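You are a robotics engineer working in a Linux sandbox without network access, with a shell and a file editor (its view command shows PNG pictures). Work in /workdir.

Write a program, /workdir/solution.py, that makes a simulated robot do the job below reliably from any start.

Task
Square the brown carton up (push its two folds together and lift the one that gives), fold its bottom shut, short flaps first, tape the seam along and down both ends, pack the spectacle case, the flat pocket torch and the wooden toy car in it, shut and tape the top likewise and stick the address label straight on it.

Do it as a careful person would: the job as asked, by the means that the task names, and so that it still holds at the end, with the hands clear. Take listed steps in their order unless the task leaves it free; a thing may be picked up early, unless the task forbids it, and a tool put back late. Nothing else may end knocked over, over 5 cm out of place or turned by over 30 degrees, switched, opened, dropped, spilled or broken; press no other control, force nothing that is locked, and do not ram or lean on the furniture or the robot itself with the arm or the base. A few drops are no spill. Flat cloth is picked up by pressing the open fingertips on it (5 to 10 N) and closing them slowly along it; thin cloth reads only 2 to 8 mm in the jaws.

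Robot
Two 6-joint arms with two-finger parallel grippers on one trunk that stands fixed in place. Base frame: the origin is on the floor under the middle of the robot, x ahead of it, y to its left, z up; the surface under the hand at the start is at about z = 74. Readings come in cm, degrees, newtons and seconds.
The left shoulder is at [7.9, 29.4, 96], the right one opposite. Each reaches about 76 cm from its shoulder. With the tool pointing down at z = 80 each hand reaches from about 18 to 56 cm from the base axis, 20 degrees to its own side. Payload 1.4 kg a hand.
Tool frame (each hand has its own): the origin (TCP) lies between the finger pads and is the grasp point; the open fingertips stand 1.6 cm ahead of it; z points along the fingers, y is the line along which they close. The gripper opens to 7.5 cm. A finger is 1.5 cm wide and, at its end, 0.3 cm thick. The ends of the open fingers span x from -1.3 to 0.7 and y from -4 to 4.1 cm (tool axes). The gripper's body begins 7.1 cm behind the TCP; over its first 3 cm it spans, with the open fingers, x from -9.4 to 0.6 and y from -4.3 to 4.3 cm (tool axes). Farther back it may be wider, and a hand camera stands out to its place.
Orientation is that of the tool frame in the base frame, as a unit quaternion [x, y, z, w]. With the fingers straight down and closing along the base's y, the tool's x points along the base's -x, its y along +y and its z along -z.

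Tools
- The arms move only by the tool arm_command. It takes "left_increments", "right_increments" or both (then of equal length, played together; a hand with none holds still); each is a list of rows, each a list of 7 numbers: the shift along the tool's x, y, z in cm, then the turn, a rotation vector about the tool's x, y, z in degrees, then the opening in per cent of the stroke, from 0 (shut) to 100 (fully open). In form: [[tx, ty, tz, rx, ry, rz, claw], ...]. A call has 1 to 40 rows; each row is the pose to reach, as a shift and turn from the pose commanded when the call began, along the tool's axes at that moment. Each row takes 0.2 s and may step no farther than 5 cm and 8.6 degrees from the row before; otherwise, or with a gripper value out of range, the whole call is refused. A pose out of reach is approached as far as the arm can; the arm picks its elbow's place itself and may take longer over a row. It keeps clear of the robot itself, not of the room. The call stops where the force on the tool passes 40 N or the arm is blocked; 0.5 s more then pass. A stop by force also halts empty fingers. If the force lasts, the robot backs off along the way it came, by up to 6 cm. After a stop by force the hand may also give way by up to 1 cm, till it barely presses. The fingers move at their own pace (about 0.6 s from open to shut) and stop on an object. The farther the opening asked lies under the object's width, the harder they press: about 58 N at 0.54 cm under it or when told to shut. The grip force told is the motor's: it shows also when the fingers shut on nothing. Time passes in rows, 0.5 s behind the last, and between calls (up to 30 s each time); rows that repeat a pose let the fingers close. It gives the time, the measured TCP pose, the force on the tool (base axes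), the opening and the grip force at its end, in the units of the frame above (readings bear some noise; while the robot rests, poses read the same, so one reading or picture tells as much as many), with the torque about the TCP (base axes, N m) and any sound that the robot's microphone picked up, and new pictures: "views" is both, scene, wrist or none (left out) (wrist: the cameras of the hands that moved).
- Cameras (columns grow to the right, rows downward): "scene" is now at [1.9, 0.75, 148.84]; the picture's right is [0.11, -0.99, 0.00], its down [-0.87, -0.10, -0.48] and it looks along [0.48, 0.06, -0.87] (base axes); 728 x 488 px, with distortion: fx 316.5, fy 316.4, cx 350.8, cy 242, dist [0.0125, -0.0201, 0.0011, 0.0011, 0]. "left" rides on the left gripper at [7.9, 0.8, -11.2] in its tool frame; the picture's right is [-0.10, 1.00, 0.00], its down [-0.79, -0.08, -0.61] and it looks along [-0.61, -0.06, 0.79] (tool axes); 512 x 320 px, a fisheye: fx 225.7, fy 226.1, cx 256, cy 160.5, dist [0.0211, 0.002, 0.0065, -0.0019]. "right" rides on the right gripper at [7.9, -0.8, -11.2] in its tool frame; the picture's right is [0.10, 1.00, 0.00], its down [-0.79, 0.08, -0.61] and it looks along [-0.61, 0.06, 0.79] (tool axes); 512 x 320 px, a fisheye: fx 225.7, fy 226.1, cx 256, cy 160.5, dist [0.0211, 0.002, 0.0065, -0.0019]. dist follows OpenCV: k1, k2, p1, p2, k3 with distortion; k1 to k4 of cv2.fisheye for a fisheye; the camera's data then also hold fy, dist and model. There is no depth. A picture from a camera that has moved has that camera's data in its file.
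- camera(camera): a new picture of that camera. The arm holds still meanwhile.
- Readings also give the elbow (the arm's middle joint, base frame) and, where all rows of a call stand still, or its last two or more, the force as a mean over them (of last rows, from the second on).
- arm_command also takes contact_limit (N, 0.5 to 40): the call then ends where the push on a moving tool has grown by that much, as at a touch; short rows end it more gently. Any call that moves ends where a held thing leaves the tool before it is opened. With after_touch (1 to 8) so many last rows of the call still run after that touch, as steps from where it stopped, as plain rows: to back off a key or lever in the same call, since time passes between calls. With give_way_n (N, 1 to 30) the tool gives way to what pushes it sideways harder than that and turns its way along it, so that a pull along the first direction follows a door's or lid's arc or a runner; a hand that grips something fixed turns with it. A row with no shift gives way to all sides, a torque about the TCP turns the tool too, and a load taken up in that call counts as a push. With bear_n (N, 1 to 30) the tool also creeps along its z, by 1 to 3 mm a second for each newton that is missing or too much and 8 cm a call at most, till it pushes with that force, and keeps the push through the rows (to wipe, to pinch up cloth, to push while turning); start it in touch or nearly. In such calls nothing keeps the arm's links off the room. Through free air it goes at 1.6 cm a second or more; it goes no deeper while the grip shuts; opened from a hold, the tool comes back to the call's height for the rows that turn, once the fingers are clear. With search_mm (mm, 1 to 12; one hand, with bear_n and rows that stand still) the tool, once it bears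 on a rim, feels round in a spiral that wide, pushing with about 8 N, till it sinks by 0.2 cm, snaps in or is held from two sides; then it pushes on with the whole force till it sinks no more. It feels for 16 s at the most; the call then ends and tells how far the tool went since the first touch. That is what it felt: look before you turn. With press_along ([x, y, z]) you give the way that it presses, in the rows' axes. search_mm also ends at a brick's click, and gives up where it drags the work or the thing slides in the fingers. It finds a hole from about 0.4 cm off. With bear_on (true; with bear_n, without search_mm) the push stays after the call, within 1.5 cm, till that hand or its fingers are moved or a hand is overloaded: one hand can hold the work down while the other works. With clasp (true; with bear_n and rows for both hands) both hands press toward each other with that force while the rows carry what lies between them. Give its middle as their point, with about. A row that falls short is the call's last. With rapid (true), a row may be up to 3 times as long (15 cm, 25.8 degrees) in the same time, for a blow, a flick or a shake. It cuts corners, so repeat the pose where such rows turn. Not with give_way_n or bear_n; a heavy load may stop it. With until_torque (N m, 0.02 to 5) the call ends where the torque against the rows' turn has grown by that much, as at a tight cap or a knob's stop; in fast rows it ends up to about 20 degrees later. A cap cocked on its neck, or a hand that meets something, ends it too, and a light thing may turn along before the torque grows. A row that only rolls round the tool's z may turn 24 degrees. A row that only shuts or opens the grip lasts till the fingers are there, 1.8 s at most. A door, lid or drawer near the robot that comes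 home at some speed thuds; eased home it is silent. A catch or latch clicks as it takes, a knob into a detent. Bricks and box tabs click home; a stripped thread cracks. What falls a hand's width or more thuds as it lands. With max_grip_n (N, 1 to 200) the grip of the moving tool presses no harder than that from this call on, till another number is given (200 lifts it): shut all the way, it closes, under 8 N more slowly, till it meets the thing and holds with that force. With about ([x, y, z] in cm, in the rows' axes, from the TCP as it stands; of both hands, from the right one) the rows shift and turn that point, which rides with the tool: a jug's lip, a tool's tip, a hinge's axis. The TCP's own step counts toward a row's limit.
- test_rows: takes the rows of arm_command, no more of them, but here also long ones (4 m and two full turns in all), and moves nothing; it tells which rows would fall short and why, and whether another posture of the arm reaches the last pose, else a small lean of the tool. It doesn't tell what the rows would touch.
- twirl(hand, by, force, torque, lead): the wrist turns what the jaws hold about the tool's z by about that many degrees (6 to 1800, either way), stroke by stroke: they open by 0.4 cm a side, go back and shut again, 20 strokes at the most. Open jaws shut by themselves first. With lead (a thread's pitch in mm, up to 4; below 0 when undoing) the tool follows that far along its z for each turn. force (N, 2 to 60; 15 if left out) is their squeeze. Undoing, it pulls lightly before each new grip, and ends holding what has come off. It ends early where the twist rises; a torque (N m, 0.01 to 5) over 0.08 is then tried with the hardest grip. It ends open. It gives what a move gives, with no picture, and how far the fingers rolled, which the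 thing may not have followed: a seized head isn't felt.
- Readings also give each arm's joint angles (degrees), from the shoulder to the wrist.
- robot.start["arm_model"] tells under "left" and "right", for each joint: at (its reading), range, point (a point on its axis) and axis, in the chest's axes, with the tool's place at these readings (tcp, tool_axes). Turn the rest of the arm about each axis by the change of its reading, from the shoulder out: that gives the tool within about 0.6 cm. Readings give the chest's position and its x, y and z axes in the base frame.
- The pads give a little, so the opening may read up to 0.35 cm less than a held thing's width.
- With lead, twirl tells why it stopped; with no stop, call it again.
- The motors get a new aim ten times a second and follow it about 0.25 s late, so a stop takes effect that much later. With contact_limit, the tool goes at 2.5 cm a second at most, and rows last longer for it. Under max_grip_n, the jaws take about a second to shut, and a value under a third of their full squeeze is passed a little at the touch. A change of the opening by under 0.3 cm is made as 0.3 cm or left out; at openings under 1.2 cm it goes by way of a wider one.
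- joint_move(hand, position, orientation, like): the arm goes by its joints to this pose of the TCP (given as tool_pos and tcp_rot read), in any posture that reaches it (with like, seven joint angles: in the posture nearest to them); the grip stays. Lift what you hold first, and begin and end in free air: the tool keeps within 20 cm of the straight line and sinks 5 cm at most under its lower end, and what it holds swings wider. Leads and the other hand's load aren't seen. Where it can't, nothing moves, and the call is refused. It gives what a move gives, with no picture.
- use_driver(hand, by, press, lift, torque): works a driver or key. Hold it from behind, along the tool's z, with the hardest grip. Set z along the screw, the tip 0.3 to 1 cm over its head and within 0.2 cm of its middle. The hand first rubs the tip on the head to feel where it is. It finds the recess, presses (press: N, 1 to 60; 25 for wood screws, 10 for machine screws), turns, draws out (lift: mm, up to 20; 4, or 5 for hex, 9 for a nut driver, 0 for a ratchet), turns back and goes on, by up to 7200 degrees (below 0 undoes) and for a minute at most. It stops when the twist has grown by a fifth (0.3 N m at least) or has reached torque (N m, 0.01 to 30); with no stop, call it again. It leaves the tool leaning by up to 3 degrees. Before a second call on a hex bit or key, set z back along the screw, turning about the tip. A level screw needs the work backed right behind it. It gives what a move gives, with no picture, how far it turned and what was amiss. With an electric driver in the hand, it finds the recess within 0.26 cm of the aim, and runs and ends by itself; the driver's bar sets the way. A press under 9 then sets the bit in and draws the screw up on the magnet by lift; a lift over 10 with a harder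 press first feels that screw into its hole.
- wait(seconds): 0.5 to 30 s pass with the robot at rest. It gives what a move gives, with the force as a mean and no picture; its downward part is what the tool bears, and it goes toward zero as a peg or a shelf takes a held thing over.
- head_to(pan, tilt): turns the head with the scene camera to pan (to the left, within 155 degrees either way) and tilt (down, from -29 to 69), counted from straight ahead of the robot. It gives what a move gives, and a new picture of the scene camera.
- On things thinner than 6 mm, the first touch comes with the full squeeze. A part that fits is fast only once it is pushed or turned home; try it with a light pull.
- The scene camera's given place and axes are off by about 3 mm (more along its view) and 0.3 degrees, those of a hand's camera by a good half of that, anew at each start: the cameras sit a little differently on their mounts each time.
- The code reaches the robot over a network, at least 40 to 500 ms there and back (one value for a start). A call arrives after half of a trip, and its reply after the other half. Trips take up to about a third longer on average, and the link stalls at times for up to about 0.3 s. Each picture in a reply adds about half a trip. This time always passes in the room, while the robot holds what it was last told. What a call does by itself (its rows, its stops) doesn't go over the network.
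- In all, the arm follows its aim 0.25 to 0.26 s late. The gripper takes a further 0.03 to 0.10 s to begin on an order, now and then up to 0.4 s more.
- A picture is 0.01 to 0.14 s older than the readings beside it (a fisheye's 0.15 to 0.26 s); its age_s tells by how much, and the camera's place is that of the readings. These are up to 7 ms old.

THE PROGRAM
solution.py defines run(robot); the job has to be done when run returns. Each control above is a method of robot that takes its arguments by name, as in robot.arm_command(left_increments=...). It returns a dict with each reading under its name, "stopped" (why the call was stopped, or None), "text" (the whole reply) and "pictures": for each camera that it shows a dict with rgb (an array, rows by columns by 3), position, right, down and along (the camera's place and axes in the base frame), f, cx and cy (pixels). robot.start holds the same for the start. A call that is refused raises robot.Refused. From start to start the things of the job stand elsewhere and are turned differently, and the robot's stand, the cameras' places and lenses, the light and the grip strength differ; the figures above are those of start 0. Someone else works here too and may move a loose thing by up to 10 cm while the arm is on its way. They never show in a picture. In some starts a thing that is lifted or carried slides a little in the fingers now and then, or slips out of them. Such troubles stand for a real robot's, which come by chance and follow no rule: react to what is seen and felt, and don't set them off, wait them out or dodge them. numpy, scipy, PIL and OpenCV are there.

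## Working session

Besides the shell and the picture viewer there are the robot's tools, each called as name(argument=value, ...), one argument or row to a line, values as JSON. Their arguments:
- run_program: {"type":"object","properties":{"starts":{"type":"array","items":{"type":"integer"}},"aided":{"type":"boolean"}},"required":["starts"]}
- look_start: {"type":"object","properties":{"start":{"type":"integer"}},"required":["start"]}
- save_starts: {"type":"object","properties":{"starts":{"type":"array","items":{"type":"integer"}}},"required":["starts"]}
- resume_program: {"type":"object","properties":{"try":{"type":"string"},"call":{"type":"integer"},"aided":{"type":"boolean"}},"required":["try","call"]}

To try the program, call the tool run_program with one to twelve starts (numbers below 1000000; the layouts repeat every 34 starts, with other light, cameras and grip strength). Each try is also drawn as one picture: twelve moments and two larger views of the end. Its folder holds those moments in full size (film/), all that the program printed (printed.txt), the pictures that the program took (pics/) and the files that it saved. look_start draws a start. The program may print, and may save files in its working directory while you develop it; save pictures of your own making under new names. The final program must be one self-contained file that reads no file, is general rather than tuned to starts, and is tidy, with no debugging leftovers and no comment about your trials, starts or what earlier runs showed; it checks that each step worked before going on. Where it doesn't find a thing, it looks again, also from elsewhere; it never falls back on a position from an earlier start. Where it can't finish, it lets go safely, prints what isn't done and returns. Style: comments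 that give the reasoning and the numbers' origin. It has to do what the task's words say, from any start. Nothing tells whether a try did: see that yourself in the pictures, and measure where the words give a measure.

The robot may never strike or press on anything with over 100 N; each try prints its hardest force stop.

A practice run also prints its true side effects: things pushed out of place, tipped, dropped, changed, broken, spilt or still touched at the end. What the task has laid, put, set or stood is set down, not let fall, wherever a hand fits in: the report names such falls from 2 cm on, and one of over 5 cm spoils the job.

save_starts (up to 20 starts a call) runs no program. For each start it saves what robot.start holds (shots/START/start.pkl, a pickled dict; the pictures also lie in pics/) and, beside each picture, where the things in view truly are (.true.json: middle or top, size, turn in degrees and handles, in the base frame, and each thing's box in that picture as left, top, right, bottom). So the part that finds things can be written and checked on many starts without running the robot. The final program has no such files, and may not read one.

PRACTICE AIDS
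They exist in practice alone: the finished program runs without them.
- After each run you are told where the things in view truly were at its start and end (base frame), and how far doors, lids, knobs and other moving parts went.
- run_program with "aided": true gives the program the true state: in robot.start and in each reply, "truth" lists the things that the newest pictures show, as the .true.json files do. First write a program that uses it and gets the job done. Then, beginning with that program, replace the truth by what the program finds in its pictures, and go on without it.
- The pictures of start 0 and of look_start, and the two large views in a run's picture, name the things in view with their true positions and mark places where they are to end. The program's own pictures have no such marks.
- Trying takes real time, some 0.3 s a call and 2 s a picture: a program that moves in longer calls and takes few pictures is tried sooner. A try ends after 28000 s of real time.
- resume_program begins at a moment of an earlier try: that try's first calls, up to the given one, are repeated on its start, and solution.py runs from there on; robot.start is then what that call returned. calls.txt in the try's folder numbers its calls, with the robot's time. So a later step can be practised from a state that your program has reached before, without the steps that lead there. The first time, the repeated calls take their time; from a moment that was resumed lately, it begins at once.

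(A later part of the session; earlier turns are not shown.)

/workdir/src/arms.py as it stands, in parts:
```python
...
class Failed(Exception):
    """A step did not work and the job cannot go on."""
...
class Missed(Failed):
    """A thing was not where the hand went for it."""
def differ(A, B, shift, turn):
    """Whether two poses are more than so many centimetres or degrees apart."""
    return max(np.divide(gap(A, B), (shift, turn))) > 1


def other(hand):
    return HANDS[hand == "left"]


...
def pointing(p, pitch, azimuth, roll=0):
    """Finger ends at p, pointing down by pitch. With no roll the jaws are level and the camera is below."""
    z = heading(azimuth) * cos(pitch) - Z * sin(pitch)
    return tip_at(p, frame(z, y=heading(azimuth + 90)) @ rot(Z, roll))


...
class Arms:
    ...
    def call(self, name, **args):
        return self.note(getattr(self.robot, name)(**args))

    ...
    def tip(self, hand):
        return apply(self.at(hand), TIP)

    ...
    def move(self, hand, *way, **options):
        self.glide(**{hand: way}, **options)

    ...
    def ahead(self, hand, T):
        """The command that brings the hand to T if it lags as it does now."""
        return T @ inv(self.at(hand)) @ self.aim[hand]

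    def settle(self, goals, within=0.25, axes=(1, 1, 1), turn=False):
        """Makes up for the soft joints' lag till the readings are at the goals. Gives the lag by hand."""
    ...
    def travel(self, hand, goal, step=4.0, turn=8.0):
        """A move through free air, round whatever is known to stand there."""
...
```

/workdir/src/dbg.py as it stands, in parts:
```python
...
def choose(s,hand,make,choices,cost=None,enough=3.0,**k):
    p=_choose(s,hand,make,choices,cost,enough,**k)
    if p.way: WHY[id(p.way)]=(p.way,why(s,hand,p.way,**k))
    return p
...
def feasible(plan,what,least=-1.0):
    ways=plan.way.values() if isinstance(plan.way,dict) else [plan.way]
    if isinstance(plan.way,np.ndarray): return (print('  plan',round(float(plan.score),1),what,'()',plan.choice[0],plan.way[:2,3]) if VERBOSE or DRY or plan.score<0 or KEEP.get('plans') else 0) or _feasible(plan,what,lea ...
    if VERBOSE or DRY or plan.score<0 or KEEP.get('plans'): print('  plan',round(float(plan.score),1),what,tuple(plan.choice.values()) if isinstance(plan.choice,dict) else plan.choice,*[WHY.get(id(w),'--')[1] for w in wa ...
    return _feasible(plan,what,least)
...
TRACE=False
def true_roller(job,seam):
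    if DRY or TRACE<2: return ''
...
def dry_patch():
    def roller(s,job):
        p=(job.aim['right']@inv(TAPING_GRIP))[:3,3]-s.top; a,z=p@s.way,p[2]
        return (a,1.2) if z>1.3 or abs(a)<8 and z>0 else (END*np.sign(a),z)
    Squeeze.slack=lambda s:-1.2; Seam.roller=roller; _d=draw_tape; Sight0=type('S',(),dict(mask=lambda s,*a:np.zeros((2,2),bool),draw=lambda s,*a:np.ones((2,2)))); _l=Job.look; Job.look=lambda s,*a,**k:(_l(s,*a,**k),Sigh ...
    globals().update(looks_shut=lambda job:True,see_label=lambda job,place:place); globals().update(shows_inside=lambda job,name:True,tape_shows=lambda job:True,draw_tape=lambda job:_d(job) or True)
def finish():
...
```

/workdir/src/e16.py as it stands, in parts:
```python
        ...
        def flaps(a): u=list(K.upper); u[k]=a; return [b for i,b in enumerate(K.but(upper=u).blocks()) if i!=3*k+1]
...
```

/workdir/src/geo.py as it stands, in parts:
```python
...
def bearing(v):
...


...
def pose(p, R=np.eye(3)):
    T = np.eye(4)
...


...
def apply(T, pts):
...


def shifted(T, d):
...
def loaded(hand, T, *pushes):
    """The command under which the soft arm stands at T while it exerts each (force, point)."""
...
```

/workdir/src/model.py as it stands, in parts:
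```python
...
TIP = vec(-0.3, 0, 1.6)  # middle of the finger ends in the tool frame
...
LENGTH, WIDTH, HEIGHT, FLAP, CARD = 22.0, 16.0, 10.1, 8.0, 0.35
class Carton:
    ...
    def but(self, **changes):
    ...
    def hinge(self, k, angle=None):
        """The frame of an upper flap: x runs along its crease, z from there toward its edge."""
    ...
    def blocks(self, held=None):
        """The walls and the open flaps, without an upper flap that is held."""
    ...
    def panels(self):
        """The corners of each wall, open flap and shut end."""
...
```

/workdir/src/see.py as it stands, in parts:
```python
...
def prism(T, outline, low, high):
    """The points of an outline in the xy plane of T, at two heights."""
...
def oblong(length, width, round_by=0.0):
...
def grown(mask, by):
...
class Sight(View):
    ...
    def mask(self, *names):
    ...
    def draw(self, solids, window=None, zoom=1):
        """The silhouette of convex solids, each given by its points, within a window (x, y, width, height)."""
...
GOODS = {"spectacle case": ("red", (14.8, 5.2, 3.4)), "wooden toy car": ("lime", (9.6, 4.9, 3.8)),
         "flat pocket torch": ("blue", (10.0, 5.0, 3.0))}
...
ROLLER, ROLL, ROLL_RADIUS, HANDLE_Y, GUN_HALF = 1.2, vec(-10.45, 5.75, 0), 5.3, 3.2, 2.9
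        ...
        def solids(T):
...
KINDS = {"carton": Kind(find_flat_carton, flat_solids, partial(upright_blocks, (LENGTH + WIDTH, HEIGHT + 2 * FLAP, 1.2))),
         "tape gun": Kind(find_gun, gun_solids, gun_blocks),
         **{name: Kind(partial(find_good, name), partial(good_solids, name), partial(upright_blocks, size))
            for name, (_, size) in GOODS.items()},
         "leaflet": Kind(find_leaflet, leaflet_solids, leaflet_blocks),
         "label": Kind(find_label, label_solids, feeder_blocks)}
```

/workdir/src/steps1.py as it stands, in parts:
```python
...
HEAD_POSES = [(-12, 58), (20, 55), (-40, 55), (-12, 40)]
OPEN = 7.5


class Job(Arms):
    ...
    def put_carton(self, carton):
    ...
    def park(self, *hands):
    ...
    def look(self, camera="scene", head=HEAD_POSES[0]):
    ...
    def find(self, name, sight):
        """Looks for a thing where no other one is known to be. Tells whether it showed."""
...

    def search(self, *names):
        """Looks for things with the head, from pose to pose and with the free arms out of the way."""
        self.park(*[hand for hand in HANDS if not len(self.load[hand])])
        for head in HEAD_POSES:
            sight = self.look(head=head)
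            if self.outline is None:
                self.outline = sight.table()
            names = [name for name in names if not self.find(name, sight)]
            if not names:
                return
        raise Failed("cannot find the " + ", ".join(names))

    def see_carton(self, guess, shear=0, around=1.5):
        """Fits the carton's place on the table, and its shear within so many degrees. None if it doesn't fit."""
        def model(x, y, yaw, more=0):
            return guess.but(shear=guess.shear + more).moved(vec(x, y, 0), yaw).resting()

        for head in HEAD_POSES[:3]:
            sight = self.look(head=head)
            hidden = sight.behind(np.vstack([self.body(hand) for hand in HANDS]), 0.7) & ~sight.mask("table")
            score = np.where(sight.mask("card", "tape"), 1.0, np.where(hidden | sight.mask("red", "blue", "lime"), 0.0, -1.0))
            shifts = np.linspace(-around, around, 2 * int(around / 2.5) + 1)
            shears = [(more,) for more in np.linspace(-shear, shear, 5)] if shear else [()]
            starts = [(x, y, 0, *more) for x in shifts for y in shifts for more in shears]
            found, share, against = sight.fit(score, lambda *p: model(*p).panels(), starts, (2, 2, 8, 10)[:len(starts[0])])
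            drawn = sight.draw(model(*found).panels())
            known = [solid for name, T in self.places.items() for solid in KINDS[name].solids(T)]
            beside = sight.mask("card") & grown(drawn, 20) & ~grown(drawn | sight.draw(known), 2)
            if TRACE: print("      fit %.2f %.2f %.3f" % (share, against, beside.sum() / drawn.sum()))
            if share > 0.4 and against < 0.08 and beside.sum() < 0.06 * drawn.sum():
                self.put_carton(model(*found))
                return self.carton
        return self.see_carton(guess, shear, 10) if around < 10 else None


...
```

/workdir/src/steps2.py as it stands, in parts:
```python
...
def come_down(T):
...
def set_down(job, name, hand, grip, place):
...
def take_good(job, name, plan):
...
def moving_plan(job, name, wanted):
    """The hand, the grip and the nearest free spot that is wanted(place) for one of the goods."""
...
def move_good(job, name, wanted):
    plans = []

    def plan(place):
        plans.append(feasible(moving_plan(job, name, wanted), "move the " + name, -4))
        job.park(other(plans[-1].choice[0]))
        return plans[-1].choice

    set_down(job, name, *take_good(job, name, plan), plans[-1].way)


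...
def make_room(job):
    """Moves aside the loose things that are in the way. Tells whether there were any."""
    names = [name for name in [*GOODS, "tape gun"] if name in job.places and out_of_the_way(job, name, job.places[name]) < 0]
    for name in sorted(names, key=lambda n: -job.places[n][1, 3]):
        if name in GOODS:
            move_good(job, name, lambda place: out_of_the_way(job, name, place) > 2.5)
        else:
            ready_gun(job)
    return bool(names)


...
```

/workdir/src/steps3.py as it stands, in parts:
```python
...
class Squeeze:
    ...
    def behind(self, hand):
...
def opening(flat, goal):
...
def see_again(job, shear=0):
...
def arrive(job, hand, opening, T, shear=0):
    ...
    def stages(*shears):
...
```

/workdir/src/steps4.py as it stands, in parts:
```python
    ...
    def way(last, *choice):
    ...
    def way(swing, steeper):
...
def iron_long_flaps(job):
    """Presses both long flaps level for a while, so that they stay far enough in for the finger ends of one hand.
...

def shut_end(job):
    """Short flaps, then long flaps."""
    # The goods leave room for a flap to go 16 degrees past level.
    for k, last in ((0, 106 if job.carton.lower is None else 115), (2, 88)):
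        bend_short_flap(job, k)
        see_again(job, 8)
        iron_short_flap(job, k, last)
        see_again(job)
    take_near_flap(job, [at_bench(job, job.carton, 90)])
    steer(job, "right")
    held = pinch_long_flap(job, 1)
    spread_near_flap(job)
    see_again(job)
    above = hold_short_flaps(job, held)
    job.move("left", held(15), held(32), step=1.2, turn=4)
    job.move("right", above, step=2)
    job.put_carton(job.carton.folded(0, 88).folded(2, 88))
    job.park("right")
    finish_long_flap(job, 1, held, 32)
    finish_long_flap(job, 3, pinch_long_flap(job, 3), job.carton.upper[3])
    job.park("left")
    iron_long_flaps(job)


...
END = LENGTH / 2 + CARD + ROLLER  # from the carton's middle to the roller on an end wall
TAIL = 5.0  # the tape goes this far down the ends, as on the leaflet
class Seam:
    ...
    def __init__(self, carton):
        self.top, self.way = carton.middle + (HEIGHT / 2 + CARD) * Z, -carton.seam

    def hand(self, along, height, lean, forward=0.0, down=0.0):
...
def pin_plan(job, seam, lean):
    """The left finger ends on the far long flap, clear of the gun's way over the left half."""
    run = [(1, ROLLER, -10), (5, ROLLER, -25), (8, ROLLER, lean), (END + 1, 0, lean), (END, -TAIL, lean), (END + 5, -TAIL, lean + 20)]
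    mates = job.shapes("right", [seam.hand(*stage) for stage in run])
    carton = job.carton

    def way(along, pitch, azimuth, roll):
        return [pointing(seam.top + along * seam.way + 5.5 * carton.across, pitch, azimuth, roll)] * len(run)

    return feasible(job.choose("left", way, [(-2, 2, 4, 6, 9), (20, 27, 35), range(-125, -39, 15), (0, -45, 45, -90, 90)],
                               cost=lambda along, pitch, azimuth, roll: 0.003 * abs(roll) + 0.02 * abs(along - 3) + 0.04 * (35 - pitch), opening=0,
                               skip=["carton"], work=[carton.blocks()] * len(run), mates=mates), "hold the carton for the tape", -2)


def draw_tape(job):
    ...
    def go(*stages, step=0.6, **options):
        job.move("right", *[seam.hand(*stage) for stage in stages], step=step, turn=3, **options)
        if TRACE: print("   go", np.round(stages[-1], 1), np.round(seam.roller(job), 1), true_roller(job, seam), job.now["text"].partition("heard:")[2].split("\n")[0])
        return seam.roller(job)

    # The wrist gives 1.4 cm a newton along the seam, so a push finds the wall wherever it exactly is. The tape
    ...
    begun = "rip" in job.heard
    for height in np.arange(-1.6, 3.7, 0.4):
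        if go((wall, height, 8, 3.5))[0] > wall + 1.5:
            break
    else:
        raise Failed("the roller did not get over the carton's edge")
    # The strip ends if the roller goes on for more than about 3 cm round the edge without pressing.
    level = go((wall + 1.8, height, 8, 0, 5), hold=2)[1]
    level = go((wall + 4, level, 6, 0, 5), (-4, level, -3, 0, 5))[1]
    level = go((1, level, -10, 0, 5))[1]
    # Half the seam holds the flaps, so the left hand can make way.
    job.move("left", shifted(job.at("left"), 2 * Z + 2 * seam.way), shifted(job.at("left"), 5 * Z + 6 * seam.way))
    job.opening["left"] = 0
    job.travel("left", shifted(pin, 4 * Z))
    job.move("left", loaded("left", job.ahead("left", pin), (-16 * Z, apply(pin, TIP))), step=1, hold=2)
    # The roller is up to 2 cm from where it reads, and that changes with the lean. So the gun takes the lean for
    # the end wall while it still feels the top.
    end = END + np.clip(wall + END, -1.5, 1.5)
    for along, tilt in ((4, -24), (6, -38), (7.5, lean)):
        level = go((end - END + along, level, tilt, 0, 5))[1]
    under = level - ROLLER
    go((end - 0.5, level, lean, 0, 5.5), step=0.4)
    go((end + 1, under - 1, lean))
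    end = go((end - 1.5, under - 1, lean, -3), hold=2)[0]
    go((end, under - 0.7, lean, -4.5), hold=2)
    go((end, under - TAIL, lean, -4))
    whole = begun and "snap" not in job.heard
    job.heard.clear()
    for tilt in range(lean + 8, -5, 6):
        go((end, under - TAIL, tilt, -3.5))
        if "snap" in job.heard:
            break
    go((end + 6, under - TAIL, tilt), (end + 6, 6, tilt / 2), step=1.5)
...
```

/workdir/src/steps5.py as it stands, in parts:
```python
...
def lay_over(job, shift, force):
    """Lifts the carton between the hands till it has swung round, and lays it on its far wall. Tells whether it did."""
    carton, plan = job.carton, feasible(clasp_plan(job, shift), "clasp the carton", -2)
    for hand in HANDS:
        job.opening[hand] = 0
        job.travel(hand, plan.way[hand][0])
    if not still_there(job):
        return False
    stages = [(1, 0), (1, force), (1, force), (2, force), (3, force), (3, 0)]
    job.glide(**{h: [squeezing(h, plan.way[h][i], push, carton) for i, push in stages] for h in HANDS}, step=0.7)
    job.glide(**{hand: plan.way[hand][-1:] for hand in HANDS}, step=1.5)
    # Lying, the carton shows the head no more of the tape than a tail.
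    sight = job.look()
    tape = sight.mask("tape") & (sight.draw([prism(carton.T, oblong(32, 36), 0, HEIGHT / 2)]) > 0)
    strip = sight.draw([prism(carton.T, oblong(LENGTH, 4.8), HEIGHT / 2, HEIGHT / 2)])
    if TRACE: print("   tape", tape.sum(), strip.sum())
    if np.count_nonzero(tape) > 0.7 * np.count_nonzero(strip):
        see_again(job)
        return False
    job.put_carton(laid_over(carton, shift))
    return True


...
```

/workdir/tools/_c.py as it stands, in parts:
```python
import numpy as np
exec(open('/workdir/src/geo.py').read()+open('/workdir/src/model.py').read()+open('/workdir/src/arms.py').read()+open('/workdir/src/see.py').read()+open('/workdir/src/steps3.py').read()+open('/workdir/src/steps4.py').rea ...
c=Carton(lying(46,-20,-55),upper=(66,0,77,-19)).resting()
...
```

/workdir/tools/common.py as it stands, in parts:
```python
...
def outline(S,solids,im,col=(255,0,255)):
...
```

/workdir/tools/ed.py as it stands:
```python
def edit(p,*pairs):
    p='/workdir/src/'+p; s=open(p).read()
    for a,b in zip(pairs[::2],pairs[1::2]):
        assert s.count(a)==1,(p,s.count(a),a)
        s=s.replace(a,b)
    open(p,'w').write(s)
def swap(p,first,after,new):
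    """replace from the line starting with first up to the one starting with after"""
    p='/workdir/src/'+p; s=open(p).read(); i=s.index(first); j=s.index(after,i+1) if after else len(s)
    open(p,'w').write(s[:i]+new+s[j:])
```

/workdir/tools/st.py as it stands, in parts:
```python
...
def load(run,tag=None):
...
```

```bash
cd /workdir && cat src/steps3.py
```

```text
# ---------------------------------------------------------------- forming the carton
# Angle of the short walls and the squeeze (N) at it, which falls as the walls get a lever. Past 100 degrees a wall
# would meet the left hand.
SQUEEZE = [(2, 24), (4, 24), (7, 23), (15, 16), (22, 12), (35, 8), (50, 6), (70, 4), (90, 4), (102, 4)]
SPRUNG = 45  # about where the walls spring back to
OUTWARD = {"left": -1, "right": 1}


def on_its_side(flat, shear):
    """The flat carton with its short walls raised, on the long wall that was under."""
    right = flat[:3, 0]
    T = pose(flat[:3, 3] + (cos(shear) - 1) * WIDTH / 2 * right, frame(cross(right, Z), x=right))
    return Carton(T, shear).resting()


def at_fold(hand, flat, slope, angle=2, force=0.0, outside=0.0, height=0.7):
    """The closed finger ends against a fold, pressing toward the other one. The right fold rises with the angle.

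    The hand's slope is its tilt away from the carton, its lean toward the robot, a half turn or none, and how much nearer
    to the robot than the fold's middle it is. A leaning hand rolls, so that the lowest corner of its finger ends leads.
    """
    tilt, lean, roll, nearer = slope
    out = OUTWARD[hand] * flat[:3, 0]
    middle = flat[:3, 3] - nearer * flat[:3, 1] + height * Z
    p = middle + ((LENGTH + WIDTH) / 2 + outside) * out
    push = -force * cos(angle / 2) * out
    if hand == "right":
        p = p + WIDTH * (out * (cos(angle) - cos(2)) + Z * (sin(angle) - sin(2)))
        push = force * unit(middle - (LENGTH + WIDTH) / 2 * out - p)
    else:
        p = p + np.clip(angle - 50, 0, 40) / 80 * Z
        tilt += max(0, angle - 100 + 0.75 * (90 - 2 * tilt)) * 0.4
    R = frame(-Z * cos(tilt) - out * sin(tilt), x=-flat[:3, 1]) @ rot(Z, roll + OUTWARD[hand] * min(lean, 20))
    return loaded(hand, tip_at(p, rot(flat[:3, 0], lean) @ R), (push, p))


def folds_plan(job, stages, skip=()):
    """Slopes with which both hands can follow the carton through stages of its flat place, the angle and the force.

    If they only slide it, the hands may stand more upright, and they may be at the flaps' edges too.
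    """
    def way(hand, tilt, lean, roll, nearer):
        slope = tilt, lean, roll, nearer
        if not (lean and roll) and all(solve(hand, at_fold(hand, flat, slope, *stage))[1] > 2 for flat, *stage in stages):
            return (come_down(at_fold(hand, stages[0][0], slope, outside=2.8))
                    + [at_fold(hand, flat, slope, angle) for flat, angle, _ in stages])

    def cost(tilt, lean, roll, nearer):
        return 0.04 * abs(tilt - tilts[0]) + 0.015 * lean + 0.3 * nearer / places[-1]

    tilts, places = ((28, 20, 36), (0, 3)) if stages[-1][1] > 2 else ((15, 25, 35), (0, 5, 10))
    best = Plan(-99.0, None, None)
    for nearer in places:
        if best.score < 0.8:
            plan = job.choose_both(way, [tilts, range(0, 51, 10), (0, 180), [nearer]], opening=0, enough=2.0, cost=cost,
                                   skip=["carton", *skip])
            best = max(best, plan, key=lambda entry: entry.score)
    return best


def feel_table(job, plan):
    """Brings the finger ends down beside the folds and gives the height that they read on the table."""
    flat = job.places["carton"]
    for hand in HANDS:
        job.opening[hand] = 0
        job.travel(hand, shifted(plan.way[hand][0], Z))
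    if not job.find("carton", job.look()) or differ(job.places["carton"], flat, 1.2, 4):
        raise Missed("the carton has moved")
    job.put("carton", flat)
    job.glide(**{h: [job.ahead(h, shifted(plan.way[h][1], 1.1 * Z))] for h in HANDS}, step=1)
    return {h: tip[2] - TABLE for h, tip in job.feel(HANDS, -Z).items()}


class Squeeze:
    """Both hands on the folds of the flat carton.

    Pushed at its outer corners the carton is at dead centre, and only a push at the creases between the two layers opens
    it. These lie 0.35 and 0.9 cm over the table. So the hands' height is put right again and again as the wrists bend.
    """

    def __init__(self, job, plan, heights):
        self.job, self.slopes, self.flat, self.angle = job, plan.choice, job.places["carton"], 2
        felt = feel_table(job, plan)
        # A leaning hand that drags on the table digs in, so the hands keep above it till they have met the folds.
        job.glide(**{h: [shifted(job.aim[h], Z)] for h in HANDS})
        self.height = {h: felt[h] + max(above, 0.45) for h, above in zip(HANDS, heights)}
        self.outside, self.lift = dict.fromkeys(HANDS, 2.2), dict.fromkeys(HANDS, 0.3)
        self.level(0)
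        self.level(0)
        # The command for a push lies higher than the fold, so the hands must touch before they push.
        for outside in np.arange(0.4, -2.5, -0.45):
            self.outside = dict.fromkeys(HANDS, outside)
            self.follow([(2, 0)], step=0.7)
            if self.slack() < -1.1:
                self.outside = {h: outside + self.behind(h) for h in HANDS}
                self.height = {h: felt[h] + above for h, above in zip(HANDS, heights)}
                return
        raise Stopped("the fingers do not meet the folds")

    def unloaded(self, hand):
        return apply(at_fold(hand, self.flat, self.slopes[hand], self.angle, 0, self.outside[hand], self.height[hand]), TIP)

    def behind(self, hand):
        return OUTWARD[hand] * self.flat[:3, 0] @ (self.job.tip(hand) - self.unloaded(hand))

    def slack(self):
        """How much nearer to each other the finger ends are than they should be."""
        return -sum(map(self.behind, HANDS))

    def follow(self, stages, **options):
        # Each newton bends the hand down by 0.013 cm more than it reads.
        self.job.glide(**{h: [at_fold(h, self.flat, self.slopes[h], angle, force, self.outside[h],
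                                      self.height[h] + self.lift[h] + 0.013 * force) for angle, force in stages]
                          for h in HANDS}, **options)
        self.angle = stages[-1][0]

    def level(self, force):
        self.follow([(self.angle, force)], step=0.7)
        for h in HANDS:
            self.lift[h] += np.clip(self.unloaded(h)[2] + 0.013 * force - self.job.tip(h)[2], -0.4, 0.4)

    def hold(self, force):
        self.level(force)
        if self.slack() > 1 + force / 12:
            raise Stopped("a finger has slid over its fold")

    def carry(self, goal, force, up):
        """Takes the carton to another place, so far above the table."""
        self.height = {h: z + up for h, z in self.height.items()}
        for self.flat in [self.flat] * (up > 0) + slide_way(self.flat, goal):
            self.job.put("carton", self.flat)
            self.hold(force)
        self.height = {h: z - up for h, z in self.height.items()}


def leave_folds(job, flat):
    job.glide(**{h: [shifted(job.aim[h], out * OUTWARD[h] * flat[:3, 0] + up * (Z - 0.3 * X)) for out, up in ((3, 1.5), (3, 7))]
                 for h in HANDS if differ(job.aim[h], PARKED[h], 15, 180)})


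def slide_way(flat, goal, count=0):
    return [blend(flat, goal, t) for t in np.linspace(0, 1, count or 1 + steps(flat, goal, 2.5, 5))]


def sliding(flat, goal):
    return [(place, 2, 5) for place in slide_way(flat, goal, 4)]


def opening(flat, goal):
    return ([(flat, *SQUEEZE[0])] + [(place, *SQUEEZE[3]) for place in slide_way(flat, goal, 3)]
            + [(goal, *stage) for stage in SQUEEZE[6::3]] + [(goal, 80, 4), (goal, SPRUNG, 0)])


def slide_carton(job, goal):
    """Slides the flat carton between the finger ends, which just clear the table."""
    plan = feasible(folds_plan(job, sliding(job.places["carton"], goal)), "slide the carton", -2.5)
    squeeze = Squeeze(job, plan, (0.35, 0.6))
    squeeze.carry(goal, 3.5, 0)
    squeeze.level(0)


def open_carton(job, goal, height, harder):
    """Squeezes the two folds together and lifts the right one on its arc. Once the folds have opened a little they are
    grooves that hold the finger ends, and the carton can be carried by them to where it is wanted next."""
    flat = job.places["carton"]
    squeeze = Squeeze(job, feasible(folds_plan(job, opening(flat, goal)), "reach the carton's folds", -2.5), (0.15, height))
    stages = [(angle, min(31, force * harder)) for angle, force in SQUEEZE]
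    for share in (0.3, 0.55, 0.8, 1):
        squeeze.hold(share * stages[0][1])
    squeeze.follow(stages[:4], step=1)
    if differ(flat, goal, 0.01, 1):
        squeeze.carry(goal, stages[3][1], 1.0)
    squeeze.follow(stages[3:7], step=1)
    # At 50 degrees, a carton that has come up flat keeps the hands 3.7 cm farther apart.
    if squeeze.slack() < -1.5:
        return squeeze.follow([(35, 6), (20, 6), (7, 6), (2, 5), (2, 0)], step=1)
    squeeze.follow(SQUEEZE[7:], step=1)
    job.call("wait", seconds=8)
    squeeze.follow([(90, 3), (70, 2), (55, 1), (SPRUNG, 0)], step=1.5)


def choose_places(job):
    """Where to open the carton, which is where it lies if the hands have room there, and where to leave it for standing
    it up. The loose things are taken to be away, and the room that all this takes is reserved."""
    flat, loose = job.places["carton"], ["tape gun", *GOODS]
    fixed = job.others("carton", *loose)
    places = [lying(*p) for p in itertools.product((38, 41, 44, 47, 50), range(-30, -9, 4), range(-120, -69, 10))]
    places = [T for T in places if room(filled(KINDS["carton"].blocks(T)), fixed) > 1.5]

    def first_good(candidates, rate, good):
        best = (-99, None, None)
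        for place in candidates:
            best = max(best, (*rate(place, best[0]), place), key=lambda entry: entry[0])
            if best[0] > good:
                break
        if best[1] is None:
            raise Failed("found no place to open the carton")
        return best[1:]

    def rate_opening(place, to_beat):
        plans = [folds_plan(job, opening(place, place), loose)]
        if place is not flat and plans[0].score > to_beat:
            plans.append(folds_plan(job, sliding(flat, place), loose))
        return min(plan.score for plan in plans), plans

    def rate_leaving(place, to_beat):
        plans = [stand_plan(job, carton_way(job, on_its_side(place, SPRUNG), loose), loose)]
        plans[0] = plans[0]._replace(way={"left": plans[0].way})
        if plans[0].score > to_beat:
            plans.append(folds_plan(job, opening(start, place), loose))
        return min(plans[0].score, plans[-1].score + 1), plans

    before, start = first_good([flat] + sorted(places, key=lambda T: gap(T, flat) @ vec(1, 0.3)), rate_opening, -0.2)
    places.sort(key=lambda T: gap(T, lying(48, -20, -85)) @ vec(1, 0.2) + 0.3 * gap(T, start)[0])
    after, goal = first_good([start] + places, rate_leaving, 0.8)
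    swept = [KINDS["carton"].blocks(T) for T in slide_way(flat, start) + slide_way(start, goal)]
    swept += [carton.blocks() for carton in carton_way(job, on_its_side(goal, SPRUNG), loose)]
    hands = [b for plan in before + after for hand, way in plan.way.items() for b in job.shapes(hand, way, 0)]
    job.reserve(np.vstack([*map(filled, swept), *hands]))
    return start, goal


def square_up(job):
    """From try to try, the right hand meets its fold at another height and the squeeze gets harder."""
    tries = [(0.9, 1), (1.1, 1.15), (0.75, 1.3), (1.0, 1.3), (1.25, 1.3), (0.6, 1.3), (0.9, 1.3)]
    for _ in range(16):
        start, goal = choose_places(job)
        if make_room(job):
            continue
        try:
            if differ(start, job.places["carton"], 0.01, 1):
                slide_carton(job, start)
            elif tries:
                open_carton(job, goal, *tries.pop(0))
        except Missed:
            job.search("carton")
            continue
        except Stopped:
            pass
        flat = job.places["carton"]
        leave_folds(job, flat)
        if job.see_carton(on_its_side(flat, 25), shear=23) and job.carton.shear > 18:
            return job.reserve()
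        job.put("carton", flat)
        job.search("carton")
    raise Failed("the carton did not open")


def see_again(job, shear=0):
    if not job.see_carton(job.carton, shear):
        raise Failed("lost sight of the carton")
    return job.carton


def still_there(job, shear=0):
    before = job.carton
    return not differ(see_again(job, shear).T, before.T, 1.5, 5)


def again_if_missed(step):
    """Repeats a step if the carton turns out to be elsewhere before the hand has done anything to it."""
    def repeated(job, *args):
        for _ in range(4):
            try:
                return step(job, *args)
            except Missed:
                pass
        return step(job, *args)
    return repeated


def arrive(job, hand, opening, T, shear=0):
    job.opening[hand] = opening
    job.travel(hand, T)
    if not still_there(job, shear):
        raise Missed("the carton does not stay in place")


def grasp_flap(job, hand, opening, way, shear=0):
    arrive(job, hand, opening, way[0], shear)
    job.move(hand, *[job.ahead(hand, T) for T in way[1:]], step=1.5)
    job.jaws(hand, 0)
    if not CARD / 3 < job.width(hand) < 1:
        job.missed.append(way[-1])
        job.jaws(hand, opening)
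        job.move(hand, *way[-2::-1])
        see_again(job, shear)
        raise Missed("cannot get hold of a flap")
    job.missed.clear()


def pinch(along, slant, flip, reach=5.8):
    """The hand on a flap, in the flap's frame. With a slant of 90 it comes along the crease."""
    return pose([along, 0, reach], frame(vec(sin(slant), 0, -cos(slant)), y=flip * Y))


def at_bench(job, carton, shear):
    """The carton on the bench. However it is sheared, its far wall is in the same place."""
    carton = carton.but(T=job.bench, shear=shear)
    return carton.moved((job.bench[:3, 1] - carton.across) * WIDTH / 2).resting()


def carton_way(job, start, skip=()):
    """Poses of the carton from lying to standing on the bench, on the way that keeps farthest from other things."""
    goal = at_bench(job, start, start.shear)
    yaw = wrap(bearing(goal.seam) - bearing(start.seam))
    upright = pose(start.middle, goal.moved(yaw=-yaw).T[:3, :3])

    def way(lift, late_shift, late_turn):
        found = []
        for t in np.linspace(0, 1, 9):
            carton = start.but(T=blend(start.T, upright, min(1, 1.15 * t)))
            carton = carton.moved((goal.middle - start.middle) * t ** late_shift, yaw * t ** late_turn)
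            found.append(carton.resting(lift * min(1, 5 * t, 4 * (1 - t))))
        return found

    best = (-99, None)
    for choice in itertools.product((3, 5.5), (0.6, 1, 2), (0.6, 1, 2)):
        cartons = way(*choice)
        free = room(np.vstack([filled(c.blocks()) for c in cartons[1:-1]]), job.others("carton", *skip) + TRUNK)
        best = max(best, (free, cartons), key=lambda entry: entry[0])
        if free > 1.5:
            break
    return best[1]


def stand_plan(job, cartons, skip=()):
    """The flap bends outward as far as the hand must point down to take it, and keeps a third of that bend.

    The lower finger keeps a centimetre more from the short flap beside it: rising under that, it would shear the tube flat.
    """
    start = cartons[0]

    def way(bend, along, slant):
        grip = pinch(along, slant, -1, 6.2)
        held = [c.hinge(1, -bend * max(0.35, 1 - i / 3)) @ grip for i, c in enumerate(cartons)]
        level = pose((start.hinge(1, 0) @ grip)[:3, 3], held[0][:3, :3])
        return [shifted(level, 6 * start.axis), level, held[0]] + held

    beside = [Block(start.hinge(2) @ pose(FLAP / 2 * Z), (WIDTH, CARD + 2, FLAP + 2))]
    work = [start.blocks() + beside] * 2 + [start.blocks(held=1) + beside] * 2 + [c.blocks(held=1) for c in cartons[1:]]
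    return job.choose("left", way, [range(5, 36, 10), range(1, 8), range(-70, -29, 5)], work=work,
                      opening=[OPEN, OPEN, 4] + [1] * len(cartons), skip=["carton", *skip], enough=2.0,
                      cost=lambda bend, along, slant: 0.02 * bend + 0.08 * max(0, bend - 25) + 0.03 * along)


@again_if_missed
def stand_up(job):
    """Takes the lying carton by its upper long flap and stands it on the bench. The left hand keeps hold."""
    cartons = carton_way(job, job.carton)
    plan = feasible(stand_plan(job, cartons), "stand the carton up", -3)
    grasp_flap(job, "left", OPEN, plan.way[:3], 6 * (job.carton.lower is not None))
    job.move("left", *plan.way[4:], step=1.5, turn=4, hold=1)
    # If the pinch is nearer to the flap's edge than meant, the hand now bears on the carton.
    job.move("left", shifted(job.aim["left"], max(0, (job.at("left") - job.aim["left"])[2, 3]) * Z))
    job.put_carton(cartons[-1].folded(1, -0.35 * plan.choice[0]))


def off_flap(job, hand, k):
    """Opens a pinch and leaves over the flap's edge."""
    job.jaws(hand, 3.5)
    job.move(hand, shifted(job.aim[hand], 5.5 * job.carton.hinge(k)[:3, 2]))


SPREAD = -38  # a long flap that is bent out so far springs back to about -17 degrees


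@again_if_missed
def take_near_flap(job, cartons=(), mates=None):
    """The right hand takes the near long flap from above, with a grip that it can keep through these poses of the
    carton. It keeps to the right half, since the left hand will work at the other end."""
    cartons = [job.carton] * 2 + [job.carton.folded(3, SPREAD), *cartons]

    def way(*choice):
        held = [c.hinge(3) @ pinch(*choice) for c in cartons]
        return [shifted(held[0], 5 * Z)] + held[1:]

    plan = feasible(job.choose("right", way, [(4, 6, 8), range(-75, 46, 15), (1, -1)], skip=["carton"], enough=2.0,
                               opening=[OPEN] * 2 + [2] * (len(cartons) - 2), work=[c.blocks() for c in cartons],
                               mates=mates and mates[:1] * 3 + mates,
                               cost=lambda along, slant, flip: 0.1 * (8 - along) + 0.01 * abs(slant + 15)), "take the near flap")
    grasp_flap(job, "right", OPEN, plan.way[:2])
    return pinch(*plan.choice)


def steer(job, hand):
    """Slides the held carton back to the bench: each pinch turns it by the few degrees that the hand is off."""
    seen = see_again(job)
    goal = at_bench(job, seen, seen.shear)
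    job.move(hand, goal.T @ inv(seen.T) @ job.aim[hand], step=1, turn=3)
    job.put_carton(goal)


def set_square(job):
    """Shears the tube to square by its two long flaps: as far past it as it goes first, since the creases keep only two
    thirds of a bend."""
    job.carton = job.carton.but(shear=job.carton.shear + 10)
    carton, flaps = see_again(job, 20), {"left": 1, "right": 3}
    if differ(carton.T, at_bench(job, carton, carton.shear).T, 2, 6):
        steer(job, "left")
        carton = see_again(job, 10)

    def stages(*shears):
        return [at_bench(job, carton, shear).moved(0.6 * Z - 5 * max(0, -cos(shear)) * job.bench[:3, 0]) for shear in shears]

    def follow(cartons, **options):
        job.glide(**{h: [c.hinge(k) @ grips[h] for c in cartons] for h, k in flaps.items()}, step=1, **options)

    grips, check = {"left": inv(carton.hinge(1)) @ job.aim["left"]}, [carton] + stages(carton.shear, 90, 133)
    grips["right"] = take_near_flap(job, check, job.shapes("left", [c.hinge(1) @ grips["left"] for c in check]))
    follow(stages(*np.linspace(carton.shear, 133, 9)))
    job.call("wait", seconds=10)
    square = at_bench(job, carton, 90).folded(1, 0)
    follow(stages(*range(120, 89, -10)) + [square], hold=2)
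    job.put_carton(square)
    for hand, k in flaps.items():
        off_flap(job, hand, k)
    job.park("left")
    see_again(job, 10)
```

```bash
cd /workdir && cat > /tmp/mv.py <<'E'
import pickle,glob,numpy as np,os
for d in sorted(glob.glob('/workdir/runs/0[4-7]*')):
    if not os.path.exists(d+'/log.pkl'): continue
    L=pickle.load(open(d+'/log.pkl','rb'))
    if L[0].get('t',1)>1: continue
    last={}; out=[]
    for i,l in enumerate(L):
        if 'left_tool_pos' in l: hands=[np.array(l[h+'_tool_pos']) for h in('left','right')]; t=l['t']
        for k in last: last[k][2]=min(last[k][2],*[np.linalg.norm(h-last[k][0]) for h in hands])
        for x in l.get('truth') or []:
            n=x['name']
            if 'now' in x or 'centre' not in x: continue
            c=np.array(x['centre'])
            if n in last and np.linalg.norm(c-last[n][0])>2.5 and last[n][2]>(22 if 'carton' in n or 'gun' in n else 9): out.append(f"{n[-10:]} t{last[n][1]:.0f}-{t:.0f} {np.linalg.norm(c-last[n][0]):.0f}cm near{last[n][2]:.0f}")
            last[n]=[c,t,min(np.linalg.norm(h-c) for h in hands)]
    print(os.path.basename(d),f'T{t:.0f}',out[:4] or '',end='; ')
E
./py /tmp/mv.py
```

```text
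040_start0 T12 ; 040_start1 T11 ; 040_start2 T10 ; 040_start3 T10 ; 041_start10 T11 ; 041_start11 T10 ; 041_start12 T10 ; 041_start13 T11 ; 041_start14 T12 ; 041_start15 T11 ; 041_start4 T11 ; 041_start5 T10 ; 041_start6 T12 ; 041_start7 T12 ; 041_start8 T12 ; 041_start9 T12 ; 042_start16 T11 ; 042_start17 T11 ; 042_start18 T12 ; 042_start19 T11 ; 042_start20 T12 ; 042_start21 T12 ; 042_start22 T12 ; 042_start23 T10 ; 042_start24 T11 ; 043_start25 T11 ; 043_start26 T10 ; 043_start27 T12 ; 043_start28 T12 ; 043_start29 T11 ; 043_start30 T11 ; 043_start31 T11 ; 043_start32 T10 ; 043_start33 T11 ; 044_start0 T53 ; 044_start3 T112 ; 054_start3 T55 ; 066_start0 T61 ; 066_start14 T542 ['own carton t440-441 4cm near27', 'own carton t441-444 4cm near27', 'own carton t444-447 5cm near29', 'own carton t451-454 3cm near27']; 066_start3 T79 ; 066_start8 T77 ; 067_start3 T11 ; 068_start3 T69 ; 069_start0 T610 ; 069_start1 T115 ; 069_start14 T823 ['ress label t789-797 3cm near12', 'bel feeder t789-797 3cm near12']; 069_start3 T538 ; 069_start8 T118 ; 069_start9 T738 ; 070_start0 T476 ; 070_start1 T271 ['tacle case t120-125 7cm near17']; 070_start2 T630 ; 070_start7 T733 ; 070_start8 T546 ; 070_start9 T295 ; 071_start0 T536 ; 071_start1 T108 ; 071_start2 T691 ; 071_start8 T169 ; 072_start0 T295 ; 072_start1 T352 ; 072_start17 T908 ; 072_start20 T231 ['en toy car t32-39 8cm near12']; 072_start22 T412 ; 072_start3 T463 ; 072_start8 T211 ['en toy car t37-43 5cm near16']; 072_start9 T304 ; 074_start0 T359 ; 074_start1 T29 ['tacle case t8-16 9cm near16']; 074_start17 T474 ; 074_start20 T821 ['en toy car t32-40 6cm near12']; 074_start22 T560 ; 074_start3 T785 ; 074_start8 T182 ; 
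```

```bash
cd /workdir && cat > /tmp/ed1.py <<'E'
exec(open('/workdir/tools/ed.py').read())
swap('steps4.py','@again_if_missed\ndef iron_long_flaps','def shut_end','''def flap_left_up(job):
    """1 if the far long flap stands up, which leaves the dark inside in view. -1 if the near one does, which then
    juts out beyond the carton's end. Else 0."""
    carton, sight = see_again(job), job.look()
    body, card = sight.draw(carton.panels()) > 0, sight.mask("card")
    inside = sight.draw([prism(carton.T @ pose(2.2 * Y), oblong(6.5, 3.4), *[HEIGHT / 2 + CARD] * 2)]) > 0
    inside &= ~sight.behind(job.body("left"), 0.2)
    dark = sight.light < np.percentile(sight.light[card & body], 80) - 1.0
    beyond = sight.draw([apply(carton.hinge(3, 48), [[x, 0, z] for x in (0, LENGTH / 2) for z in (0, FLAP)])]) > 0
    beyond &= ~grown(body, 4)
    if TRACE: print("   dark", (dark & inside).sum(), inside.sum(), "jut", (card & beyond).sum(), beyond.sum())
    return 1 if (dark & inside).sum() > 0.25 * inside.sum() else -int((card & beyond).sum() > 0.4 * beyond.sum())


@again_if_missed
def press_long_flaps(job):
    """Presses the long flaps down with a finger on each, near their left ends, and stays there.

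    The open fingers span only a centimetre more than the gap between the flaps, of which the far one stands farther out.
    If they miss one, the other is pressed for long enough to stay in, and the hand comes again more to that side.
    """
    aside = 0.4
    for _ in range(4):
        carton = job.carton
        shut = carton.but(upper=None)
        top = carton.middle + (HEIGHT / 2 + CARD) * Z - 7 * carton.seam + aside * carton.across
        plan = feasible(job.choose("left", lambda pitch: [pointing(top + up * Z, pitch, bearing(carton.seam)) for up in (7.5, 0)],
                                   [(25, 35, 45, 55)], cost=lambda pitch: 0.02 * abs(pitch - 38), opening=OPEN, skip=["carton"],
                                   work=[carton.blocks(), shut.blocks()]), "press the long flaps")
        arrive(job, "left", OPEN, plan.way[0])
        job.settle({"left": plan.way[0]}, turn=True)
        low = job.ahead("left", plan.way[1])
        job.move("left", low, loaded("left", low, (-16 * Z, top)), step=1, hold=2)
        # Nearer to the seam the fingers have more lever on the flaps.
        job.opening["left"] = 3.5
        job.move("left", loaded("left", shifted(low, -aside * carton.across), (-14 * Z, top)), hold=4)
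        job.put_carton(shut)
        side = flap_left_up(job)
        if not side and job.tip("left")[2] < top[2] + 1.6:
            return
        job.call("wait", seconds=8)
        job.move("left", low, plan.way[0], step=1.5)
        job.put_carton(job.carton.but(upper=carton.upper))
        see_again(job)
        aside += 1.1 * side
    raise Failed("the long flaps do not go down")


''')
edit('steps4.py','''    job.park("left")
    iron_long_flaps(job)
''','''    job.park("left")
''',
# pin
'''run = [(1, ROLLER, -10), (5, ROLLER, -25), (8, ROLLER, lean), (END + 1, 0, lean), (END, -TAIL, lean), (END + 5, -TAIL, lean + 20)]''',
'''run = [(1, ROLLER, -10), (5, ROLLER, -25), (8, ROLLER, lean), (END + 3, 0, lean), (END + 2, -TAIL, lean), (END + 5, -TAIL, lean + 20)]''',
'''    job.move("left", loaded("left", job.ahead("left", pin), (-16 * Z, apply(pin, TIP))), step=1, hold=2)
''','''    job.move("left", loaded("left", job.ahead("left", pin), (-14 * Z, apply(pin, TIP))), step=1, hold=2)
    # On its open flaps the carton sways with the finger, which strays by about a centimetre as it takes the load.
    job.settle({"left": pin}, 0.2, (1, 1, 0))
    if TRACE: job.look()
''',
'''    go((end - 0.5, level, lean, 0, 5.5), step=0.4)
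    go((end + 1, under - 1, lean))
    end = go((end - 1.5, under - 1, lean, -3), hold=2)[0]
''','''    for along in np.arange(end - 3, END + 5, 0.8):
        end, height = go((along, level, lean, 0, 5.5), step=0.4)
        if height < level - 1:
            break
    else:
        raise Failed("the roller did not get to the carton's edge")
    end = go((end, under - 1, lean), (end - 2.5, under - 1, lean, -3), hold=2)[0]
''',
'''    level = go((wall + 4, level, 6, 0, 5), (-4, level, -3, 0, 5))[1]
    level = go((1, level, -10, 0, 5))[1]
''','''    level = go((wall + 4, level, 6, 0, 5))[1]
    if TRACE: job.look()
    level = go((-4, level, -3, 0, 5))[1]
    if TRACE: job.look()
    level = go((1, level, -10, 0, 5))[1]
    if TRACE: job.look()
''',
'''        level = go((end - END + along, level, tilt, 0, 5))[1]
''','''        level = go((end - END + along, level, tilt, 0, 5))[1]
        if TRACE: job.look()
''',
'''        if TRACE: print("   go", np.round(stages[-1], 1), np.round(seam.roller(job), 1), true_roller(job, seam), job.now["text"].partition("heard:")[2].split("\\n")[0])
''','',
'''        self.top, self.way = carton.middle + (HEIGHT / 2 + CARD) * Z, -carton.seam
''','''        self.top, self.way = carton.middle + (HEIGHT / 2 + CARD) * Z - 0.5 * carton.across, -carton.seam
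''',
'seam.top + along * seam.way + 5.5 * carton.across','seam.top + along * seam.way + 6 * carton.across')
edit('dbg.py','looks_shut=lambda job:True','flap_left_up=lambda job:0',"return (a,1.2) if z>1.3 or abs(a)<8 and z>0 else (END*np.sign(a),z)","return (a,1.2) if z>1.3 or abs(a)<8 and z>0 else (END*np.sign(a),z if z<0 or a<0 else -1)","globals().update(flap_left_up","Job.review=lambda s,sight:True; globals().update(flap_left_up")
edit('steps1.py','''    def search(self, *names):''','''    def review(self, sight):
        """Finds again the things that have been moved, so that the table shows where they lay. True if none has."""
        outlines = {name: sight.draw(KINDS[name].solids(T)) > 0 for name, T in self.places.items() if name in LOOSE}
        moved = [name for name, outline in outlines.items() if (outline & sight.mask("table")).sum() > 0.4 * outline.sum()]
        for name in moved:
            self.find(name, sight)
        return not moved

    def search(self, *names):''','OPEN = 7.5\n','OPEN = 7.5\nLOOSE = [*GOODS, "tape gun"]\n',
'''            hidden = sight.behind(''','''            self.review(sight)
            hidden = sight.behind(''')
edit('steps2.py','''    plans = []

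    def plan(place):
        plans.append(feasible(moving_plan(job, name, wanted), "move the " + name, -4))
        job.park(other(plans[-1].choice[0]))
        return plans[-1].choice

    set_down(job, name, *take_good(job, name, plan), plans[-1].way)
''','''    """If something is moved meanwhile, the chosen spot may be taken, and the good goes back where it was."""
    spots = {}

    def plan(place):
        found = feasible(moving_plan(job, name, wanted), "move the " + name, -4)
        spots.update(old=place, new=found.way)
        job.park(other(found.choice[0]))
        return found.choice

    hand, grip = take_good(job, name, plan)
    job.travel(hand, come_down(spots["new"] @ grip)[0], step=3, turn=6)
    quiet = job.review(job.look())
    set_down(job, name, hand, grip, spots["new" if quiet else "old"])
    job.search(*[name] if quiet else [good for good in GOODS if good in job.places])
''','for name in [*GOODS, "tape gun"] if name in job.places','for name in LOOSE if name in job.places')
edit('steps3.py','''    if not job.find("carton", job.look()) or differ(job.places["carton"], flat, 1.2, 4):
        raise Missed("the carton has moved")''','''    sight = job.look()
    if not job.review(sight) or not job.find("carton", sight) or differ(job.places["carton"], flat, 1.2, 4):
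        raise Missed("something has moved")''','''        except Missed:
            job.search("carton")
''','''        except Missed:
            job.search("carton", *LOOSE)
''','''    flat, loose = job.places["carton"], ["tape gun", *GOODS]
''','''    flat, loose = job.places["carton"], LOOSE
''')
E
./py /tmp/ed1.py; grep -v "^   seen" runs/074_start22/printed.txt | cut -c1-210 | head -24;  grep -v "^   seen" runs/074_start8/printed.txt | cut -c1-210 | head -20; ./py tools/pic.py 074_start22 1 24 074_start8 1 -z 1 -c 2 -s 1
```

```text
== survey #3 t8 cpu1
== moved flat pocket torch #15 t60 cpu15
  plan -0.5 reach the carton's folds ((28, 20, 0, 3), (20, 0, 0, 3)) l label@7=0.1 r own@5=0.3
#19 t87 l [ 29.8 -13.2  78.6] e [-0.1  0.   1.4] 1 F [0. 1. 1.] w 0.0  left hand out of reach, approached as far as the arm can: row 4 (row 4: the arm would meet the robot's body; short by 0.6 cm and 0.0 degree
#19 t87 r [ 33.4 -57.8  78.3] e [-0.2 -0.1  1.1] 0 F [-1.  1.  0.] w 0.0  left hand out of reach, approached as far as the arm can: row 4 (row 4: the arm would meet the robot's body; short by 0.6 cm and 0.0 deg
#24 t94 l [ 29.8 -13.2  78.5] e [0.  0.  1.5] 0 F [-0. -0.  1.] w 0.0  left hand out of reach, approached as far as the arm can: row 1 (row 1: the arm would meet the robot's body; short by 0.3 cm and 0.0 degree
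#24 t94 r [ 33.5 -57.8  76.9] e [-0.1 -0.1  1.1] 0 F [-0. -0.  0.] w 0.0  left hand out of reach, approached as far as the arm can: row 1 (row 1: the arm would meet the robot's body; short by 0.3 cm and 0.0 deg
#25 t95 l [ 29.8 -13.2  78.5] e [0.  0.  0.3] 0 F [-1.  1.  0.] w 0.0  left hand out of reach, approached as far as the arm can: row 1 (row 1: the arm would meet the robot's body; short by 0.3 cm and 0.0 degree
#25 t95 r [ 33.4 -57.8  76.5] e [-0.1 -0.1  1. ] 0 F [ 0. -1.  1.] w 0.0  left hand out of reach, approached as far as the arm can: row 1 (row 1: the arm would meet the robot's body; short by 0.3 cm and 0.0 deg
#26 t96 l [ 29.8 -13.2  78.5] e [0.  0.  0.3] 0 F [1. 1. 1.] w 0.0  left hand out of reach, approached as far as the arm can: row 1 (row 1: the arm would meet the robot's body; short by 0.3 cm and 0.0 degrees
#26 t96 r [ 33.4 -57.8  76.2] e [-0.1 -0.1  1. ] 0 F [-2.  1.  1.] w 0.0  left hand out of reach, approached as far as the arm can: row 1 (row 1: the arm would meet the robot's body; short by 0.3 cm and 0.0 deg
  plan -0.5 reach the carton's folds ((28, 20, 0, 3), (28, 0, 0, 3)) l label@7=0.1 r own@5=0.6
  plan -0.5 reach the carton's folds ((28, 20, 0, 3), (28, 0, 0, 3)) l label@7=0.1 r own@5=0.6
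  plan -0.5 reach the carton's folds ((28, 20, 0, 3), (28, 0, 0, 3)) l label@7=0.1 r own@5=0.6
== moved wooden toy car #211 t545 cpu128
FAILED ValueError('max() iterable argument is empty') ['square_up:1567', 'leave_folds:1463']
                                                                                                                                                                                                                  
== survey #3 t8 cpu1
== moved flat pocket torch #15 t37 cpu2
== square_up #43 t93 cpu3
== stand_up #50 t116 cpu3
== set_square #67 t162 cpu6
  plan -1.7 move the tape gun (0, 30, -21, 1, -18, 0) r reach@0=-0.5
  !! margin 73 right -2.7 [-48.  81. -76.  63.  27. -82.] take
#73 t171 r [ 51.4 -73.9  83.8] e [ 1.1 -0.9  2.3] 5 F [-9.  6. 27.] w 7.44  right hand out of reach, approached as far as the arm can: row 4 (row 4: the arm can't take that pose from this posture; short by 0.7 
  !! margin 74 right -2.7 [-48.  81. -76.  63.  27. -82.] take
#74 t172 r [ 51.4 -73.   81.9] e [1.1 0.  0.5] 5 F [-4.  7.  8.] w 7.47 stopped in row 1 (right hand): the force on the tool passed its limit at 40 N (the reading stopped in row 1 (right hand): the force on the
  plan -4.1 move the tape gun (0, -10, -21, 1, -18, -8) r reach@0=-2.3
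FAILED Failed('found no way to move the tape gun') ['ready_gun:1299', 'move_gun:1275', 'take_gun:1249', 'take:1123', 'noted:1247', 'plan:1272']
                                                                                                                                                                                                                  
```

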